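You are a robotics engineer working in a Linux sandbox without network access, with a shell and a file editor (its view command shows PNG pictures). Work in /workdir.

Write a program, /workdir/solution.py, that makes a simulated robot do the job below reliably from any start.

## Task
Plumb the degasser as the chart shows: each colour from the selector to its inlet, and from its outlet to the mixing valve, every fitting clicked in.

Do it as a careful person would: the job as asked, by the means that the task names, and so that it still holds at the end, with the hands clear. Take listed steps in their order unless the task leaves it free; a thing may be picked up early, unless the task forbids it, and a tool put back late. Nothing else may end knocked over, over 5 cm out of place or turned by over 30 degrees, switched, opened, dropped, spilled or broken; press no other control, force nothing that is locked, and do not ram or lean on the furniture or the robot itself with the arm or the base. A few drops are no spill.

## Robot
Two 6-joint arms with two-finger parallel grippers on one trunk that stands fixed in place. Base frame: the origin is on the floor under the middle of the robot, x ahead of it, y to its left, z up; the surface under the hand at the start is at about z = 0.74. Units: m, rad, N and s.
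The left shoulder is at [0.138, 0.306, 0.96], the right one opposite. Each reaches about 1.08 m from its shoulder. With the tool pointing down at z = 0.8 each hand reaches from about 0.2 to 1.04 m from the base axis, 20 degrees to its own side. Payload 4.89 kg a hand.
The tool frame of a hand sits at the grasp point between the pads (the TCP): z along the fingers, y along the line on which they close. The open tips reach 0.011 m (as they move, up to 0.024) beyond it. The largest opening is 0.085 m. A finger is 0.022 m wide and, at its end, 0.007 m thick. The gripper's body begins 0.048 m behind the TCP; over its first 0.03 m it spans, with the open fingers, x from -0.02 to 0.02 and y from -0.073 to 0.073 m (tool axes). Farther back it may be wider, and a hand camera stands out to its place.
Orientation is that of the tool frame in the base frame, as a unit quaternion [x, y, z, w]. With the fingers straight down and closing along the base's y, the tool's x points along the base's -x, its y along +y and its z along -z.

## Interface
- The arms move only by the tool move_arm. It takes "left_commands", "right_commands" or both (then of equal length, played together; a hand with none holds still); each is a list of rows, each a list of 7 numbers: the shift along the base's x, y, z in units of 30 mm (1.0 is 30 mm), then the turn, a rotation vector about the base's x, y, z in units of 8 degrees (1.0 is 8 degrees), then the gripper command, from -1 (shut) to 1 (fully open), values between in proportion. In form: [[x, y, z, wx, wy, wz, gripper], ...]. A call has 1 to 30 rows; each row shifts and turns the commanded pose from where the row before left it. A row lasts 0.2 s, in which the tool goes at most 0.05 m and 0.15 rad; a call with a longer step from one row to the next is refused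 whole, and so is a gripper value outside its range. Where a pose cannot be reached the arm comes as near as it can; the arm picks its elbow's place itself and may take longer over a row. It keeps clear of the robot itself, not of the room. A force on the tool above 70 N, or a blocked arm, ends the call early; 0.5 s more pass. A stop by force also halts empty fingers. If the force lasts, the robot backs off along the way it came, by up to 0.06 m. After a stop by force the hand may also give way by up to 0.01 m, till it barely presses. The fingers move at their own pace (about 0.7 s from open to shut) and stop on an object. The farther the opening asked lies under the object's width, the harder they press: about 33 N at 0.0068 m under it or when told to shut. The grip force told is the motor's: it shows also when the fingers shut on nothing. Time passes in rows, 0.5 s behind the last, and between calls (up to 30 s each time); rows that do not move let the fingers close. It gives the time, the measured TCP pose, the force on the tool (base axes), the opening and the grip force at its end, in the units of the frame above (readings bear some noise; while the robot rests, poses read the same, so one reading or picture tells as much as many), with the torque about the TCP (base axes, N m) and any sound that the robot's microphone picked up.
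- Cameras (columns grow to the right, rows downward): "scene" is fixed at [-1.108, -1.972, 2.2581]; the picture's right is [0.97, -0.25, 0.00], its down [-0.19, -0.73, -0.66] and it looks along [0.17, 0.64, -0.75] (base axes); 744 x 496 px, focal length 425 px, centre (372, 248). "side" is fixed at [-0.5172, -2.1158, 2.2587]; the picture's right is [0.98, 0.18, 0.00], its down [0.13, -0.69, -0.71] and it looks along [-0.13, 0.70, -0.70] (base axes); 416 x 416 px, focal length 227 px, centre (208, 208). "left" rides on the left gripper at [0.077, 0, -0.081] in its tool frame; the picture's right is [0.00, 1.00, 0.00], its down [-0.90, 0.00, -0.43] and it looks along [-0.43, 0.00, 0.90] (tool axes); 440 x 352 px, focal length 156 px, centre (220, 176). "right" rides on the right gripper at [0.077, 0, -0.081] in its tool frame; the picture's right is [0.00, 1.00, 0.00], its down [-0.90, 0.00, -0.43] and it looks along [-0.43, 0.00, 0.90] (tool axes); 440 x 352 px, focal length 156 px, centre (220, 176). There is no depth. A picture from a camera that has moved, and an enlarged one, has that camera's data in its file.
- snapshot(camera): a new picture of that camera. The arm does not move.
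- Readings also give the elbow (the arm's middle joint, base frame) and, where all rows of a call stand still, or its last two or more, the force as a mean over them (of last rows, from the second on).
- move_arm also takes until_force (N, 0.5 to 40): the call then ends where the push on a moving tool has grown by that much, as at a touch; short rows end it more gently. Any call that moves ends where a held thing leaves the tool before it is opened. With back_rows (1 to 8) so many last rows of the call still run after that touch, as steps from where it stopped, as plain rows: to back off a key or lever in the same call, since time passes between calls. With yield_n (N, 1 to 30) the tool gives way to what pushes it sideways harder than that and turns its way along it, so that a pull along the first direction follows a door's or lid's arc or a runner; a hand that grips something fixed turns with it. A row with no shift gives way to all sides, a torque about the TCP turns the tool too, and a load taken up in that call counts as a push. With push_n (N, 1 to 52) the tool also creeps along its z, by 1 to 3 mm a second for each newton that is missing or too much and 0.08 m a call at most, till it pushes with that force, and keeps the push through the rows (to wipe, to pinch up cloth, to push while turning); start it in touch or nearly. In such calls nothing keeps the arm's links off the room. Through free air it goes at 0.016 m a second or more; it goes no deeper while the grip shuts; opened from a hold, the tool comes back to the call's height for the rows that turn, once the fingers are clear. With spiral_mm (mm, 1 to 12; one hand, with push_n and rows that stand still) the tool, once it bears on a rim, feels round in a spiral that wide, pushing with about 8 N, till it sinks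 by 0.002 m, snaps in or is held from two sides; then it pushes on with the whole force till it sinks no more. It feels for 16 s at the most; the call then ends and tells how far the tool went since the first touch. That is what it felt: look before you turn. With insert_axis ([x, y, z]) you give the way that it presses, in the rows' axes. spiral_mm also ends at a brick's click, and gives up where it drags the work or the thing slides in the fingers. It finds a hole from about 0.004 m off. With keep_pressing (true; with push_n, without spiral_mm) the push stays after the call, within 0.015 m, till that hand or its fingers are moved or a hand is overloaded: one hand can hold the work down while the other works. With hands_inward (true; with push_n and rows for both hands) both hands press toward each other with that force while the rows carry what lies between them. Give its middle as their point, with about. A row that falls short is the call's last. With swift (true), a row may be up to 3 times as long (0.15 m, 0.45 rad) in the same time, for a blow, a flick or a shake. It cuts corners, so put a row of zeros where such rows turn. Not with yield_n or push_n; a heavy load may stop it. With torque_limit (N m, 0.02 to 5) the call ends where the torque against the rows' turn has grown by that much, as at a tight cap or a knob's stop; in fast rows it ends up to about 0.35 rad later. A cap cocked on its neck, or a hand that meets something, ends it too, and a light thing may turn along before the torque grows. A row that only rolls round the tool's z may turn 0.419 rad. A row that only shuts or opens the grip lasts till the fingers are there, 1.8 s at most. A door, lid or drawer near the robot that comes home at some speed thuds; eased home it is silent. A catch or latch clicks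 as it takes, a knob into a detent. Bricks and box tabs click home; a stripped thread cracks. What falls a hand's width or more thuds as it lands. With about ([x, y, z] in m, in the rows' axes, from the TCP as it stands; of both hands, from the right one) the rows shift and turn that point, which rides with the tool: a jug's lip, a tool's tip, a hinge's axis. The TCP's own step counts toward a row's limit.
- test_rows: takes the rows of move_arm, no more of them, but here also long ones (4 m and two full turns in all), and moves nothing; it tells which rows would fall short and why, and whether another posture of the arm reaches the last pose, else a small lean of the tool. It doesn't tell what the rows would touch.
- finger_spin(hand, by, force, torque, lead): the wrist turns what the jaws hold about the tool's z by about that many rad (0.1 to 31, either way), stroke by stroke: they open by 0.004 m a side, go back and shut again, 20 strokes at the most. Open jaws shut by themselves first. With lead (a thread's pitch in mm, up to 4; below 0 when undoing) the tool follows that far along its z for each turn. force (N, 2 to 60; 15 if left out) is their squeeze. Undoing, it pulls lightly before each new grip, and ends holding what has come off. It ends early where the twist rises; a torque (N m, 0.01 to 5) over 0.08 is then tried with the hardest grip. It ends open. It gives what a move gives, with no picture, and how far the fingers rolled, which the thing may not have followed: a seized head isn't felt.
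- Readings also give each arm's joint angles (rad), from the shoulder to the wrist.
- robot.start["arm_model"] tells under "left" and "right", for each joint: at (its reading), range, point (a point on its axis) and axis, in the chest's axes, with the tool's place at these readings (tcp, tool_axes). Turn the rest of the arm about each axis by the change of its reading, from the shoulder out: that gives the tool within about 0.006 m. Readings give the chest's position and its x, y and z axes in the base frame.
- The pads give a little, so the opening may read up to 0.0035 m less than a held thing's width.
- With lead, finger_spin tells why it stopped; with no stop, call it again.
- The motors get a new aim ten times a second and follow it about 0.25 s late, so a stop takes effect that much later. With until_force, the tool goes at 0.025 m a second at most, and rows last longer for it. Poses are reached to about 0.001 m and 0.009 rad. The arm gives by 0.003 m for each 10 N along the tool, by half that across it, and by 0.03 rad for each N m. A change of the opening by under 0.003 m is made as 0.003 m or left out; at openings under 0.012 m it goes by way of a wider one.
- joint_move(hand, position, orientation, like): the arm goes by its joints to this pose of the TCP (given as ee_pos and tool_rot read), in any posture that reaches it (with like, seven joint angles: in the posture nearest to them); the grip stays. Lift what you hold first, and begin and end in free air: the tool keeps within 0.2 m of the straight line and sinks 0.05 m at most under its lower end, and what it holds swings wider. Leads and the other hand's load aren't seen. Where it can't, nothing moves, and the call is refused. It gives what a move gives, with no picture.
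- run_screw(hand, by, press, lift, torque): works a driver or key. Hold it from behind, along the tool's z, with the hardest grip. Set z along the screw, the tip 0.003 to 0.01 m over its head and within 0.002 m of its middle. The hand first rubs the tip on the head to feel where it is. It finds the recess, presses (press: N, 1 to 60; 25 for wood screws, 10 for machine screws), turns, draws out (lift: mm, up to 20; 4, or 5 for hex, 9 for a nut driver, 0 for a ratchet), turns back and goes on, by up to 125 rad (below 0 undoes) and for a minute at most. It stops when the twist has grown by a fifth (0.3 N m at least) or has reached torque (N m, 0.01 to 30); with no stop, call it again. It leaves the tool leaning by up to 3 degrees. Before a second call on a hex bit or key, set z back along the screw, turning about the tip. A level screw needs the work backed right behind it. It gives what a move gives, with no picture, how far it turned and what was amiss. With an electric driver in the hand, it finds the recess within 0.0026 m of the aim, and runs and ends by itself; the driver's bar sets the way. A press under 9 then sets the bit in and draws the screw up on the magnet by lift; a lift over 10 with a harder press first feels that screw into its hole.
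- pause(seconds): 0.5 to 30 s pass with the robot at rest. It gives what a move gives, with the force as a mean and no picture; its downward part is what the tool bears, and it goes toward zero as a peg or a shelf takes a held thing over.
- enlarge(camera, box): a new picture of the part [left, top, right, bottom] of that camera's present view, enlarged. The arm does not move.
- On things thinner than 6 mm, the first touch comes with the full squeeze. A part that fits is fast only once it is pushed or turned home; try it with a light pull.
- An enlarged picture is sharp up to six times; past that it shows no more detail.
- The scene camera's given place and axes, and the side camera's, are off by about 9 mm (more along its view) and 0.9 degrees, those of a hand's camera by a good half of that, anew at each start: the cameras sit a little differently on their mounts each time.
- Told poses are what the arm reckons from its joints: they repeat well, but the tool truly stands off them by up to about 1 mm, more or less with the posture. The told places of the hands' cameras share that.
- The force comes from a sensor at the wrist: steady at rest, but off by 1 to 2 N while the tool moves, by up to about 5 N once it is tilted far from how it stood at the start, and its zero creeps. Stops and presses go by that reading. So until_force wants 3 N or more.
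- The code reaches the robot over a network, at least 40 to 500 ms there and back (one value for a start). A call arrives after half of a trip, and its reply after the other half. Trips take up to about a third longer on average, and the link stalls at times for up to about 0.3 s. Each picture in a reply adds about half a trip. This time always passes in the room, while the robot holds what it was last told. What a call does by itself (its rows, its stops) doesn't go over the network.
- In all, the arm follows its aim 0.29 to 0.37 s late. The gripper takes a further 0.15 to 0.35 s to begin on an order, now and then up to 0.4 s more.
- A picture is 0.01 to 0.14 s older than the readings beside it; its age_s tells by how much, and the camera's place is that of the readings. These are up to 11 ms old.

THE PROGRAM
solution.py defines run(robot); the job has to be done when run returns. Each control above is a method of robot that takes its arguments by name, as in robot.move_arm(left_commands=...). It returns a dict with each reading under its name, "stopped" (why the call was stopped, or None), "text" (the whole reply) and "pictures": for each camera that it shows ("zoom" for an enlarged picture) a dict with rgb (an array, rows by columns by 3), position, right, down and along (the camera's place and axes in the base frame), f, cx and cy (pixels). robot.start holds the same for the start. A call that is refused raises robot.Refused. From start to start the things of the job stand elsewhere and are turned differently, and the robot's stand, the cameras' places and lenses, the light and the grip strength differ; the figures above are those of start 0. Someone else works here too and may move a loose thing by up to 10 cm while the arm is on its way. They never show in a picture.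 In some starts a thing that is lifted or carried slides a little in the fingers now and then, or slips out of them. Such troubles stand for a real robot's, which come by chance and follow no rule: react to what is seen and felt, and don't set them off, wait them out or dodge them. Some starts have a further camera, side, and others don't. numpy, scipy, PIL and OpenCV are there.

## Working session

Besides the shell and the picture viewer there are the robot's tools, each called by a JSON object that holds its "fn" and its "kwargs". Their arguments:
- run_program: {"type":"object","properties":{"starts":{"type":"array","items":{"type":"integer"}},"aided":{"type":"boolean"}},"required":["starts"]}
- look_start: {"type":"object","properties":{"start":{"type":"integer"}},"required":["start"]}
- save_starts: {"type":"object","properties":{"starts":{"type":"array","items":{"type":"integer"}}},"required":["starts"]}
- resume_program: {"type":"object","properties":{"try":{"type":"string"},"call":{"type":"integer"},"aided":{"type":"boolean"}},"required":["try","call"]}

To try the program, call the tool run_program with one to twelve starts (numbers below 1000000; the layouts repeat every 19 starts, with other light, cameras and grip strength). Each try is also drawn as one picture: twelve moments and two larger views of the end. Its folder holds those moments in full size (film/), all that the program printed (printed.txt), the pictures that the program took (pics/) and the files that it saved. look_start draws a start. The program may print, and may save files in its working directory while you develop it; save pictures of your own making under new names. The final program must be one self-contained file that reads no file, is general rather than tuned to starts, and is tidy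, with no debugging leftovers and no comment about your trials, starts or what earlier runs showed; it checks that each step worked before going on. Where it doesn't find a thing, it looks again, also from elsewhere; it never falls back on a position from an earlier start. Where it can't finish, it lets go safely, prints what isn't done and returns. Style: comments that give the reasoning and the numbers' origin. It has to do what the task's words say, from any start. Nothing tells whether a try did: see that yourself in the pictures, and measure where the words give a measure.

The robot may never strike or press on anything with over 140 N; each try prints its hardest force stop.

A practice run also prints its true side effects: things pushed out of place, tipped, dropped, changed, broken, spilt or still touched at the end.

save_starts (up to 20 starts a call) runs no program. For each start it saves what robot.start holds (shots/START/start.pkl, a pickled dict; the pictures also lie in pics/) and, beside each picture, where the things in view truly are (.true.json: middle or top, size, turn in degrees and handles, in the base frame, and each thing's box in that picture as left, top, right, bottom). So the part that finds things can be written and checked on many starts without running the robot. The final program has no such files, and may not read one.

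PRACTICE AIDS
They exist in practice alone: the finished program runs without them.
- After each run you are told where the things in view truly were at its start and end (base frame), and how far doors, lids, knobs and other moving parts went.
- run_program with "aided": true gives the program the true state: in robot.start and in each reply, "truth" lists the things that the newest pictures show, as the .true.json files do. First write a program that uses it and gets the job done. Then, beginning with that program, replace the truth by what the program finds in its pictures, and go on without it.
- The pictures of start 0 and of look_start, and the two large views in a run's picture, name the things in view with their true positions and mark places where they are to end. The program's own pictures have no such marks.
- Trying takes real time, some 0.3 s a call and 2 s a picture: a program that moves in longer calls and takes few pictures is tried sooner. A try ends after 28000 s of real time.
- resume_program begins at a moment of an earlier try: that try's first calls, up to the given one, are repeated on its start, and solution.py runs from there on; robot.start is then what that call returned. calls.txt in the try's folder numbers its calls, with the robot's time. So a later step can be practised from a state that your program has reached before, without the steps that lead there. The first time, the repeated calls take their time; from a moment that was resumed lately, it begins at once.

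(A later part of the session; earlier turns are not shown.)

{"fn": "run_program", "kwargs": {"starts": [0,1,2,4,8,9,11,12,14,15,16,17], "aided": true}}

```text
start 0: the program crashed; ended at 15 s after 9 calls; force stops 0; side effects: none; picture: runs/008_start0/film.png
truly, at the start (base frame, m): red tube middle [0.396, 0.298, 0.743]; red fitting middle [0.506, 0.358, 0.747], turned 106.0 degrees; red fitting middle [0.521, 0.307, 0.747], turned 106.0 degrees; yellow tube middle [0.356, 0.162, 0.744]; yellow fitting middle [0.457, 0.236, 0.747], turned 109.0 degrees; yellow fitting middle [0.48, 0.187, 0.747], turned 115.0 degrees; blue tube middle [0.367, 0.476, 0.743]; blue fitting middle [0.492, 0.482, 0.747], turned 80.0 degrees; blue fitting middle [0.483, 0.429, 0.747], turned 80.0 degrees; red tube middle [0.364, -0.163, 0.743]; red fitting middle [0.458, -0.08, 0.747], turned 119.0 degrees; red fitting middle [0.484, -0.128, 0.747], turned 119.0 degrees; yellow tube middle [0.382, 0.141, 0.743]; yellow fitting middle [0.508, 0.137, 0.747], turned 74.0 degrees; yellow fitting middle [0.493, 0.086, 0.747], turned 79.0 degrees; blue tube middle [0.392, 0.031, 0.743]
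truly, at the end (base frame, m): red fitting middle [0.521, 0.307, 0.747], turned 106.0 degrees; yellow tube middle [0.356, 0.162, 0.744]; yellow fitting middle [0.457, 0.236, 0.747], turned 109.0 degrees; yellow fitting middle [0.48, 0.187, 0.747], turned 115.0 degrees; blue tube middle [0.367, 0.476, 0.743]; red tube middle [0.364, -0.163, 0.743]; red fitting middle [0.458, -0.08, 0.747], turned 119.0 degrees; red fitting middle [0.484, -0.128, 0.747], turned 119.0 degrees; yellow tube middle [0.382, 0.141, 0.743]; yellow fitting middle [0.508, 0.137, 0.747], turned 74.0 degrees; yellow fitting middle [0.493, 0.086, 0.747], turned 79.0 degrees; blue tube middle [0.392, 0.031, 0.743]; blue fitting middle [0.516, 0.043, 0.747], turned 83.0 degrees; blue fitting middle [0.51, -0.01, 0.747], turned 83.0 degrees; clamp bar middle [0.66, -0.568, 0.752], turned -90.0 degrees
real 13 cpu 1
Traceback (most recent call last):
  File "solution.py", line 455, in run
    j = Job(robot); j.park(); j.find_ports()
                              ~~~~~~~~~~~~^^
  File "solution.py", line 430, in find_ports
    raise Unfinished("the ports were not found")
<run_path>.Unfinished: the ports were not found

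start 1: the program ran to its end; ended at 28 s after 19 calls; force stops 0; side effects: none; picture: runs/008_start1/film.png
truly, at the start (base frame, m): red tube middle [0.347, 0.197, 0.743]; red fitting middle [0.459, 0.253, 0.747], turned 104.0 degrees; red fitting middle [0.472, 0.2, 0.747], turned 104.0 degrees; yellow tube middle [0.298, 0.143, 0.744]; yellow fitting middle [0.424, 0.16, 0.747], turned 84.0 degrees; yellow fitting middle [0.417, 0.106, 0.747], turned 83.0 degrees; blue tube middle [0.275, 0.247, 0.743]; blue fitting middle [0.396, 0.278, 0.747], turned 92.0 degrees; blue fitting middle [0.398, 0.224, 0.747], turned 89.0 degrees; red tube middle [0.351, -0.228, 0.743]; red fitting middle [0.46, -0.166, 0.747], turned 107.0 degrees; red fitting middle [0.476, -0.217, 0.747], turned 107.0 degrees; yellow tube middle [0.327, -0.015, 0.743]; yellow fitting middle [0.434, 0.051, 0.747], turned 109.0 degrees; yellow fitting middle [0.452, 0.0, 0.747], turned 109.0 degrees; blue tube middle [0.34, -0.123, 0.743]
truly, at the end (base frame, m): red tube middle [0.347, 0.197, 0.743]; red fitting middle [0.459, 0.253, 0.747], turned 104.0 degrees; red fitting middle [0.472, 0.2, 0.747], turned 104.0 degrees; yellow tube middle [0.298, 0.143, 0.744]; yellow fitting middle [0.424, 0.16, 0.747], turned 84.0 degrees; yellow fitting middle [0.417, 0.106, 0.747], turned 83.0 degrees; blue tube middle [0.275, 0.247, 0.743]; blue fitting middle [0.396, 0.278, 0.747], turned 92.0 degrees; blue fitting middle [0.398, 0.224, 0.747], turned 89.0 degrees; red tube middle [0.351, -0.228, 0.743]; red fitting middle [0.46, -0.166, 0.747], turned 107.0 degrees; red fitting middle [0.476, -0.217, 0.747], turned 107.0 degrees; yellow tube middle [0.327, -0.015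, 0.743]; yellow fitting middle [0.434, 0.051, 0.747], turned 109.0 degrees; yellow fitting middle [0.452, 0.0, 0.747], turned 109.0 degrees; blue tube middle [0.34, -0.123, 0.743]
[0.5235 0.0701 0.7883] -0.11 [[0.1, -0.1], [0.0, 0.0], [0.1, -0.1]] [ 4.1  0.6 -8.5] [-0.21 -0.04 -0.28] [0.9618066  0.99272686 0.8647041 ]
[4, 4, 4]
grip 32.9 28.1
real 24 cpu 2

start 2: the program crashed; ended at 14 s after 9 calls; force stops 0; side effects: none; picture: runs/008_start2/film.png
truly, at the start (base frame, m): red tube middle [0.394, 0.164, 0.743]; red fitting middle [0.518, 0.177, 0.747], turned 84.0 degrees; red fitting middle [0.512, 0.124, 0.747], turned 84.0 degrees; yellow tube middle [0.5, 0.134, 0.743]; yellow fitting middle [0.617, 0.179, 0.747], turned 98.0 degrees; yellow fitting middle [0.625, 0.125, 0.747], turned 98.0 degrees; blue tube middle [0.394, 0.312, 0.743]; blue fitting middle [0.517, 0.338, 0.747], turned 90.0 degrees; blue fitting middle [0.517, 0.284, 0.747], turned 90.0 degrees; red tube middle [0.42, -0.206, 0.743]; red fitting middle [0.538, -0.176, 0.747], turned 96.0 degrees; red fitting middle [0.545, -0.223, 0.747], turned 99.0 degrees; yellow tube middle [0.432, -0.003, 0.743]; yellow fitting middle [0.545, 0.051, 0.747], turned 103.0 degrees; yellow fitting middle [0.557, -0.002, 0.747], turned 103.0 degrees; blue tube middle [0.504, -0.169, 0.743]
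truly, at the end (base frame, m): red tube middle [0.394, 0.164, 0.743]; red fitting middle [0.518, 0.177, 0.747], turned 84.0 degrees; red fitting middle [0.512, 0.124, 0.747], turned 84.0 degrees; yellow tube middle [0.5, 0.134, 0.743]; yellow fitting middle [0.617, 0.179, 0.747], turned 98.0 degrees; yellow fitting middle [0.625, 0.125, 0.747], turned 98.0 degrees; blue fitting middle [0.517, 0.284, 0.747], turned 90.0 degrees; red tube middle [0.42, -0.206, 0.743]; red fitting middle [0.538, -0.176, 0.747], turned 96.0 degrees; red fitting middle [0.545, -0.223, 0.747], turned 99.0 degrees; yellow tube middle [0.432, -0.003, 0.743]; yellow fitting middle [0.545, 0.051, 0.747], turned 103.0 degrees; yellow fitting middle [0.557, -0.002, 0.747], turned 103.0 degrees; blue tube middle [0.504, -0.169, 0.743]; blue fitting middle [0.603, -0.092, 0.747], turned 117.0 degrees; blue fitting middle [0.626, -0.141, 0.747], turned 118.0 degrees
real 11 cpu 1
Traceback (most recent call last):
  File "solution.py", line 455, in run
    j = Job(robot); j.park(); j.find_ports()
                              ~~~~~~~~~~~~^^
  File "solution.py", line 430, in find_ports
    raise Unfinished("the ports were not found")
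<run_path>.Unfinished: the ports were not found

start 4: the program ran to its end; ended at 25 s after 21 calls; force stops 0; side effects: none; picture: runs/008_start4/film.png
truly, at the start (base frame, m): red tube middle [0.443, 0.273, 0.743]; red fitting middle [0.566, 0.255, 0.747], turned 73.0 degrees; red fitting middle [0.549, 0.203, 0.747], turned 68.0 degrees; yellow tube middle [0.443, 0.101, 0.743]; yellow fitting middle [0.56, 0.145, 0.747], turned 98.0 degrees; yellow fitting middle [0.568, 0.092, 0.747], turned 98.0 degrees; blue tube middle [0.425, 0.375, 0.743]; blue fitting middle [0.545, 0.35, 0.747], turned 78.0 degrees; blue fitting middle [0.529, 0.305, 0.747], turned 61.0 degrees; red tube middle [0.406, -0.204, 0.743]; red fitting middle [0.53, -0.187, 0.747], turned 85.0 degrees; red fitting middle [0.526, -0.241, 0.747], turned 85.0 degrees; yellow tube middle [0.454, 0.023, 0.743]; yellow fitting middle [0.576, 0.045, 0.747], turned 92.0 degrees; yellow fitting middle [0.576, -0.009, 0.747], turned 88.0 degrees; blue tube middle [0.358, -0.053, 0.743]
truly, at the end (base frame, m): red tube middle [0.443, 0.273, 0.743]; red fitting middle [0.566, 0.255, 0.747], turned 73.0 degrees; red fitting middle [0.549, 0.203, 0.747], turned 68.0 degrees; yellow tube middle [0.443, 0.101, 0.743]; yellow fitting middle [0.56, 0.145, 0.747], turned 98.0 degrees; yellow fitting middle [0.568, 0.092, 0.747], turned 98.0 degrees; blue tube middle [0.425, 0.375, 0.743]; blue fitting middle [0.545, 0.35, 0.747], turned 78.0 degrees; blue fitting middle [0.529, 0.305, 0.747], turned 61.0 degrees; red tube middle [0.406, -0.204, 0.743]; red fitting middle [0.53, -0.187, 0.747], turned 85.0 degrees; red fitting middle [0.526, -0.241, 0.747], turned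 85.0 degrees; yellow tube middle [0.454, 0.023, 0.743]; yellow fitting middle [0.576, 0.045, 0.747], turned 92.0 degrees; yellow fitting middle [0.576, -0.009, 0.747], turned 88.0 degrees; blue tube middle [0.358, -0.053, 0.743]
[0.6226 0.0708 0.7889] 0.04 [[-0.2, 0.2], [0.0, 0.0], [-0.2, -0.5]] [-2.1  5.5 -2.5] [-0.37  0.27 -0.59] [0.9479121 0.9942204 0.8867961]
[4, 4, 5]
grip 23.5 24.4
real 24 cpu 2

start 8: the program crashed; ended at 13 s after 9 calls; force stops 0; side effects: none; picture: runs/008_start8/film.png
truly, at the start (base frame, m): red tube middle [0.549, 0.191, 0.744]; red fitting middle [0.661, 0.244, 0.747], turned 105.0 degrees; red fitting middle [0.677, 0.19, 0.747], turned 99.0 degrees; yellow tube middle [0.559, 0.179, 0.743]; yellow fitting middle [0.675, 0.133, 0.747], turned 57.0 degrees; yellow fitting middle [0.647, 0.089, 0.747], turned 60.0 degrees; blue tube middle [0.53, 0.402, 0.743]; blue fitting middle [0.655, 0.391, 0.747], turned 73.0 degrees; blue fitting middle [0.638, 0.339, 0.747], turned 73.0 degrees; red tube middle [0.492, -0.228, 0.743]; red fitting middle [0.61, -0.185, 0.747], turned 98.0 degrees; red fitting middle [0.617, -0.238, 0.747], turned 98.0 degrees; yellow tube middle [0.527, -0.038, 0.744]; yellow fitting middle [0.626, 0.037, 0.747], turned 109.0 degrees; yellow fitting middle [0.65, -0.012, 0.747], turned 111.0 degrees; blue tube middle [0.543, -0.068, 0.744]
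truly, at the end (base frame, m): red tube middle [0.549, 0.191, 0.744]; red fitting middle [0.661, 0.244, 0.747], turned 105.0 degrees; red fitting middle [0.677, 0.19, 0.747], turned 99.0 degrees; yellow tube middle [0.559, 0.179, 0.743]; yellow fitting middle [0.675, 0.133, 0.747], turned 57.0 degrees; yellow fitting middle [0.647, 0.089, 0.747], turned 60.0 degrees; blue tube middle [0.53, 0.402, 0.743]; blue fitting middle [0.655, 0.391, 0.747], turned 73.0 degrees; blue fitting middle [0.638, 0.339, 0.747], turned 73.0 degrees; red tube middle [0.492, -0.228, 0.743]; red fitting middle [0.61, -0.185, 0.747], turned 98.0 degrees; red fitting middle [0.617, -0.238, 0.747], turned 98.0 degrees; yellow tube middle [0.527, -0.038, 0.744]; yellow fitting middle [0.626, 0.037, 0.747], turned 109.0 degrees; yellow fitting middle [0.65, -0.012, 0.747], turned 111.0 degrees; blue tube middle [0.543, -0.068, 0.744]
real 11 cpu 1
Traceback (most recent call last):
  File "solution.py", line 455, in run
    j = Job(robot); j.park(); j.find_ports()
                              ~~~~~~~~~~~~^^
  File "solution.py", line 430, in find_ports
    raise Unfinished("the ports were not found")
<run_path>.Unfinished: the ports were not found

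start 9: the program crashed; ended at 18 s after 9 calls; force stops 0; side effects: none; picture: runs/008_start9/film.png
truly, at the start (base frame, m): red tube middle [0.436, 0.217, 0.744]; red fitting middle [0.531, 0.301, 0.747], turned 118.0 degrees; red fitting middle [0.556, 0.252, 0.747], turned 118.0 degrees; yellow tube middle [0.508, 0.19, 0.743]; yellow fitting middle [0.633, 0.196, 0.747], turned 80.0 degrees; yellow fitting middle [0.624, 0.142, 0.747], turned 80.0 degrees; blue tube middle [0.477, 0.409, 0.743]; blue fitting middle [0.598, 0.44, 0.747], turned 92.0 degrees; blue fitting middle [0.6, 0.386, 0.747], turned 92.0 degrees; red tube middle [0.465, -0.175, 0.743]; red fitting middle [0.578, -0.119, 0.747], turned 104.0 degrees; red fitting middle [0.591, -0.172, 0.747], turned 104.0 degrees; yellow tube middle [0.454, 0.057, 0.743]; yellow fitting middle [0.571, 0.102, 0.747], turned 98.0 degrees; yellow fitting middle [0.579, 0.049, 0.747], turned 98.0 degrees; blue tube middle [0.422, -0.015, 0.743]
truly, at the end (base frame, m): red tube middle [0.436, 0.217, 0.744]; red fitting middle [0.531, 0.301, 0.747], turned 118.0 degrees; red fitting middle [0.556, 0.252, 0.747], turned 118.0 degrees; yellow tube middle [0.508, 0.19, 0.743]; yellow fitting middle [0.633, 0.196, 0.747], turned 80.0 degrees; yellow fitting middle [0.624, 0.142, 0.747], turned 80.0 degrees; red tube middle [0.465, -0.175, 0.743]; red fitting middle [0.578, -0.119, 0.747], turned 104.0 degrees; red fitting middle [0.591, -0.172, 0.747], turned 104.0 degrees; yellow tube middle [0.454, 0.057, 0.743]; yellow fitting middle [0.571, 0.102, 0.747], turned 98.0 degrees; yellow fitting middle [0.579, 0.049, 0.747], turned 98.0 degrees; blue tube middle [0.422, -0.015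, 0.743]; blue fitting middle [0.544, 0.016, 0.747], turned 92.0 degrees; blue fitting middle [0.545, -0.038, 0.747], turned 92.0 degrees
real 12 cpu 1
Traceback (most recent call last):
  File "solution.py", line 455, in run
    j = Job(robot); j.park(); j.find_ports()
                              ~~~~~~~~~~~~^^
  File "solution.py", line 430, in find_ports
    raise Unfinished("the ports were not found")
<run_path>.Unfinished: the ports were not found

start 11: the program crashed; ended at 18 s after 9 calls; force stops 0; side effects: none; picture: runs/008_start11/film.png
truly, at the start (base frame, m): red tube middle [0.378, 0.22, 0.745]; red fitting middle [0.467, 0.305, 0.747], turned 115.0 degrees; red fitting middle [0.498, 0.261, 0.747], turned 120.0 degrees; yellow tube middle [0.405, 0.191, 0.743]; yellow fitting middle [0.531, 0.197, 0.747], turned 80.0 degrees; yellow fitting middle [0.52, 0.143, 0.747], turned 83.0 degrees; blue tube middle [0.372, 0.41, 0.743]; blue fitting middle [0.496, 0.429, 0.747], turned 87.0 degrees; blue fitting middle [0.493, 0.375, 0.747], turned 87.0 degrees; red tube middle [0.323, -0.128, 0.744]; red fitting middle [0.449, -0.12, 0.747], turned 83.0 degrees; red fitting middle [0.439, -0.174, 0.747], turned 83.0 degrees; yellow tube middle [0.37, 0.057, 0.743]; yellow fitting middle [0.49, 0.096, 0.747], turned 96.0 degrees; yellow fitting middle [0.495, 0.042, 0.747], turned 96.0 degrees; blue tube middle [0.383, -0.113, 0.743]
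truly, at the end (base frame, m): red tube middle [0.378, 0.22, 0.745]; red fitting middle [0.467, 0.305, 0.747], turned 115.0 degrees; red fitting middle [0.498, 0.261, 0.747], turned 120.0 degrees; yellow tube middle [0.405, 0.191, 0.743]; yellow fitting middle [0.531, 0.197, 0.747], turned 80.0 degrees; yellow fitting middle [0.52, 0.143, 0.747], turned 83.0 degrees; blue tube middle [0.372, 0.41, 0.743]; blue fitting middle [0.496, 0.429, 0.747], turned 87.0 degrees; blue fitting middle [0.493, 0.375, 0.747], turned 87.0 degrees; red tube middle [0.323, -0.128, 0.744]; red fitting middle [0.449, -0.12, 0.747], turned 83.0 degrees; red fitting middle [0.439, -0.174, 0.747], turned 83.0 degrees; yellow tube middle [0.37, 0.057, 0.743]; yellow fitting middle [0.49, 0.096, 0.747], turned 96.0 degrees; yellow fitting middle [0.495, 0.042, 0.747], turned 96.0 degrees; blue tube middle [0.383, -0.113, 0.743]
real 12 cpu 1
Traceback (most recent call last):
  File "solution.py", line 455, in run
    j = Job(robot); j.park(); j.find_ports()
                              ~~~~~~~~~~~~^^
  File "solution.py", line 430, in find_ports
    raise Unfinished("the ports were not found")
<run_path>.Unfinished: the ports were not found

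start 12: the program crashed; ended at 15 s after 9 calls; force stops 0; side effects: none; picture: runs/008_start12/film.png
truly, at the start (base frame, m): red tube middle [0.509, 0.239, 0.743]; red fitting middle [0.632, 0.266, 0.747], turned 91.0 degrees; red fitting middle [0.631, 0.211, 0.747], turned 86.0 degrees; yellow tube middle [0.492, 0.18, 0.743]; yellow fitting middle [0.615, 0.159, 0.747], turned 71.0 degrees; yellow fitting middle [0.595, 0.109, 0.747], turned 68.0 degrees; blue tube middle [0.51, 0.399, 0.743]; blue fitting middle [0.633, 0.374, 0.747], turned 66.0 degrees; blue fitting middle [0.611, 0.325, 0.747], turned 66.0 degrees; red tube middle [0.465, -0.175, 0.743]; red fitting middle [0.59, -0.161, 0.747], turned 84.0 degrees; red fitting middle [0.585, -0.214, 0.747], turned 84.0 degrees; yellow tube middle [0.554, 0.059, 0.743]; yellow fitting middle [0.668, 0.11, 0.747], turned 102.0 degrees; yellow fitting middle [0.679, 0.058, 0.747], turned 102.0 degrees; blue tube middle [0.56, -0.114, 0.743]
truly, at the end (base frame, m): red tube middle [0.509, 0.239, 0.743]; red fitting middle [0.632, 0.266, 0.747], turned 91.0 degrees; red fitting middle [0.631, 0.211, 0.747], turned 86.0 degrees; yellow tube middle [0.492, 0.18, 0.743]; yellow fitting middle [0.615, 0.159, 0.747], turned 71.0 degrees; yellow fitting middle [0.595, 0.109, 0.747], turned 68.0 degrees; blue tube middle [0.51, 0.399, 0.743]; blue fitting middle [0.633, 0.374, 0.747], turned 66.0 degrees; blue fitting middle [0.611, 0.325, 0.747], turned 66.0 degrees; red tube middle [0.465, -0.175, 0.743]; red fitting middle [0.59, -0.161, 0.747], turned 84.0 degrees; red fitting middle [0.585, -0.214, 0.747], turned 84.0 degrees; yellow tube middle [0.554, 0.059, 0.743];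 yellow fitting middle [0.668, 0.11, 0.747], turned 102.0 degrees; yellow fitting middle [0.679, 0.058, 0.747], turned 102.0 degrees; blue tube middle [0.56, -0.114, 0.743]
real 11 cpu 1
Traceback (most recent call last):
  File "solution.py", line 455, in run
    j = Job(robot); j.park(); j.find_ports()
                              ~~~~~~~~~~~~^^
  File "solution.py", line 430, in find_ports
    raise Unfinished("the ports were not found")
<run_path>.Unfinished: the ports were not found

start 14: the program crashed; ended at 15 s after 9 calls; force stops 0; side effects: none; picture: runs/008_start14/film.png
truly, at the start (base frame, m): red tube middle [0.309, 0.241, 0.743]; red fitting middle [0.428, 0.28, 0.747], turned 96.0 degrees; red fitting middle [0.434, 0.227, 0.747], turned 96.0 degrees; yellow tube middle [0.411, 0.212, 0.743]; yellow fitting middle [0.532, 0.247, 0.747], turned 93.0 degrees; yellow fitting middle [0.535, 0.193, 0.747], turned 93.0 degrees; blue tube middle [0.372, 0.382, 0.743]; blue fitting middle [0.495, 0.406, 0.747], turned 89.0 degrees; blue fitting middle [0.494, 0.352, 0.747], turned 89.0 degrees; red tube middle [0.351, -0.201, 0.743]; red fitting middle [0.443, -0.116, 0.747], turned 121.0 degrees; red fitting middle [0.47, -0.163, 0.747], turned 121.0 degrees; yellow tube middle [0.371, 0.029, 0.744]; yellow fitting middle [0.47, 0.111, 0.747], turned 120.0 degrees; yellow fitting middle [0.489, 0.063, 0.747], turned 121.0 degrees; blue tube middle [0.41, 0.047, 0.743]
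truly, at the end (base frame, m): red tube middle [0.309, 0.241, 0.743]; red fitting middle [0.428, 0.28, 0.747], turned 96.0 degrees; red fitting middle [0.434, 0.227, 0.747], turned 96.0 degrees; yellow tube middle [0.411, 0.212, 0.743]; yellow fitting middle [0.532, 0.247, 0.747], turned 93.0 degrees; yellow fitting middle [0.535, 0.193, 0.747], turned 93.0 degrees; blue tube middle [0.372, 0.382, 0.743]; blue fitting middle [0.495, 0.406, 0.747], turned 89.0 degrees; blue fitting middle [0.494, 0.352, 0.747], turned 89.0 degrees; red tube middle [0.351, -0.201, 0.743]; red fitting middle [0.443, -0.116, 0.747], turned 121.0 degrees; red fitting middle [0.47, -0.163, 0.747], turned 121.0 degrees; yellow tube middle [0.371, 0.029, 0.744]; yellow fitting middle [0.47, 0.111, 0.747], turned 120.0 degrees; yellow fitting middle [0.489, 0.063, 0.747], turned 121.0 degrees; blue tube middle [0.41, 0.047, 0.743]
real 12 cpu 1
Traceback (most recent call last):
  File "solution.py", line 455, in run
    j = Job(robot); j.park(); j.find_ports()
                              ~~~~~~~~~~~~^^
  File "solution.py", line 430, in find_ports
    raise Unfinished("the ports were not found")
<run_path>.Unfinished: the ports were not found

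start 15: the program crashed; ended at 16 s after 9 calls; force stops 0; side effects: none; picture: runs/008_start15/film.png
truly, at the start (base frame, m): red tube middle [0.46, 0.209, 0.743]; red fitting middle [0.58, 0.251, 0.747], turned 98.0 degrees; red fitting middle [0.583, 0.198, 0.747], turned 90.0 degrees; yellow tube middle [0.478, 0.141, 0.744]; yellow fitting middle [0.602, 0.152, 0.747], turned 87.0 degrees; yellow fitting middle [0.596, 0.099, 0.747], turned 84.0 degrees; blue tube middle [0.495, 0.439, 0.743]; blue fitting middle [0.608, 0.386, 0.747], turned 53.0 degrees; blue fitting middle [0.576, 0.343, 0.747], turned 53.0 degrees; red tube middle [0.455, -0.144, 0.745]; red fitting middle [0.58, -0.167, 0.747], turned 70.0 degrees; red fitting middle [0.556, -0.216, 0.747], turned 66.0 degrees; yellow tube middle [0.469, -0.05, 0.744]; yellow fitting middle [0.565, 0.03, 0.747], turned 118.0 degrees; yellow fitting middle [0.591, -0.018, 0.747], turned 117.0 degrees; blue tube middle [0.465, -0.103, 0.744]
truly, at the end (base frame, m): red tube middle [0.46, 0.209, 0.743]; red fitting middle [0.58, 0.251, 0.747], turned 98.0 degrees; red fitting middle [0.583, 0.198, 0.747], turned 90.0 degrees; yellow tube middle [0.478, 0.141, 0.744]; yellow fitting middle [0.602, 0.152, 0.747], turned 87.0 degrees; yellow fitting middle [0.596, 0.099, 0.747], turned 84.0 degrees; blue fitting middle [0.608, 0.386, 0.747], turned 53.0 degrees; blue fitting middle [0.576, 0.343, 0.747], turned 53.0 degrees; red tube middle [0.455, -0.144, 0.745]; red fitting middle [0.58, -0.167, 0.747], turned 70.0 degrees; red fitting middle [0.556, -0.216, 0.747], turned 66.0 degrees; yellow tube middle [0.469, -0.05, 0.744]; yellow fitting middle [0.565, 0.03, 0.747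], turned 118.0 degrees; yellow fitting middle [0.591, -0.018, 0.747], turned 117.0 degrees; blue tube middle [0.465, -0.103, 0.744]; blue fitting middle [0.583, -0.064, 0.747], turned 101.0 degrees
real 13 cpu 1
Traceback (most recent call last):
  File "solution.py", line 455, in run
    j = Job(robot); j.park(); j.find_ports()
                              ~~~~~~~~~~~~^^
  File "solution.py", line 430, in find_ports
    raise Unfinished("the ports were not found")
<run_path>.Unfinished: the ports were not found

start 16: the program crashed; ended at 15 s after 9 calls; force stops 0; side effects: none; picture: runs/008_start16/film.png
truly, at the start (base frame, m): red tube middle [0.414, 0.272, 0.745]; red fitting middle [0.501, 0.343, 0.747], turned 106.0 degrees; red fitting middle [0.548, 0.302, 0.747], turned 106.0 degrees; yellow tube middle [0.416, 0.245, 0.744]; yellow fitting middle [0.542, 0.259, 0.747], turned 86.0 degrees; yellow fitting middle [0.533, 0.209, 0.747], turned 83.0 degrees; blue tube middle [0.414, 0.497, 0.743]; blue fitting middle [0.533, 0.456, 0.747], turned 58.0 degrees; blue fitting middle [0.505, 0.41, 0.747], turned 58.0 degrees; red tube middle [0.389, -0.116, 0.743]; red fitting middle [0.511, -0.089, 0.747], turned 90.0 degrees; red fitting middle [0.511, -0.143, 0.747], turned 90.0 degrees; yellow tube middle [0.447, 0.182, 0.743]; yellow fitting middle [0.565, 0.136, 0.747], turned 62.0 degrees; yellow fitting middle [0.533, 0.093, 0.747], turned 56.0 degrees; blue tube middle [0.44, 0.013, 0.743]
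truly, at the end (base frame, m): red fitting middle [0.548, 0.302, 0.747], turned 106.0 degrees; yellow tube middle [0.416, 0.245, 0.744]; yellow fitting middle [0.542, 0.259, 0.747], turned 86.0 degrees; yellow fitting middle [0.533, 0.209, 0.747], turned 83.0 degrees; red tube middle [0.389, -0.116, 0.743]; red fitting middle [0.511, -0.089, 0.747], turned 90.0 degrees; red fitting middle [0.511, -0.143, 0.747], turned 90.0 degrees; yellow tube middle [0.447, 0.182, 0.743]; yellow fitting middle [0.565, 0.136, 0.747], turned 62.0 degrees; yellow fitting middle [0.533, 0.093, 0.747], turned 56.0 degrees; blue tube middle [0.44, 0.013, 0.743]; blue fitting middle [0.561, 0.045, 0.747], turned 93.0 degrees; blue fitting middle [0.563, -0.009, 0.747], turned 93.0 degrees
real 12 cpu 1
Traceback (most recent call last):
  File "solution.py", line 455, in run
    j = Job(robot); j.park(); j.find_ports()
                              ~~~~~~~~~~~~^^
  File "solution.py", line 430, in find_ports
    raise Unfinished("the ports were not found")
<run_path>.Unfinished: the ports were not found

start 17: the program crashed; ended at 16 s after 9 calls; force stops 0; side effects: none; picture: runs/008_start17/film.png
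truly, at the start (base frame, m): red tube middle [0.442, 0.144, 0.743]; red fitting middle [0.528, 0.235, 0.747], turned 120.0 degrees; red fitting middle [0.558, 0.189, 0.747], turned 123.0 degrees; yellow tube middle [0.407, 0.131, 0.744]; yellow fitting middle [0.533, 0.138, 0.747], turned 87.0 degrees; yellow fitting middle [0.523, 0.089, 0.747], turned 81.0 degrees; blue tube middle [0.453, 0.333, 0.743]; blue fitting middle [0.563, 0.394, 0.747], turned 107.0 degrees; blue fitting middle [0.578, 0.343, 0.747], turned 107.0 degrees; red tube middle [0.453, -0.147, 0.743]; red fitting middle [0.576, -0.162, 0.747], turned 75.0 degrees; red fitting middle [0.56, -0.212, 0.747], turned 72.0 degrees; yellow tube middle [0.403, 0.006, 0.743]; yellow fitting middle [0.522, 0.046, 0.747], turned 96.0 degrees; yellow fitting middle [0.527, -0.007, 0.747], turned 96.0 degrees; blue tube middle [0.427, -0.1, 0.743]
truly, at the end (base frame, m): red tube middle [0.442, 0.144, 0.743]; red fitting middle [0.528, 0.235, 0.747], turned 120.0 degrees; red fitting middle [0.558, 0.189, 0.747], turned 123.0 degrees; yellow tube middle [0.407, 0.131, 0.744]; yellow fitting middle [0.533, 0.138, 0.747], turned 87.0 degrees; yellow fitting middle [0.523, 0.089, 0.747], turned 81.0 degrees; blue fitting middle [0.578, 0.343, 0.747], turned 107.0 degrees; red tube middle [0.453, -0.147, 0.743]; red fitting middle [0.576, -0.162, 0.747], turned 75.0 degrees; red fitting middle [0.56, -0.212, 0.747], turned 72.0 degrees; yellow tube middle [0.403, 0.006, 0.743]; yellow fitting middle [0.522, 0.046, 0.747], turned 96.0 degrees; yellow fitting middle [0.527, -0.007, 0.747], turned 96.0 degrees; blue tube middle [0.427, -0.1, 0.743]; blue fitting middle [0.537, -0.045, 0.747], turned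 106.0 degrees; blue fitting middle [0.552, -0.092, 0.747], turned 97.0 degrees
real 13 cpu 1
Traceback (most recent call last):
  File "solution.py", line 455, in run
    j = Job(robot); j.park(); j.find_ports()
                              ~~~~~~~~~~~~^^
  File "solution.py", line 430, in find_ports
    raise Unfinished("the ports were not found")
<run_path>.Unfinished: the ports were not found
```

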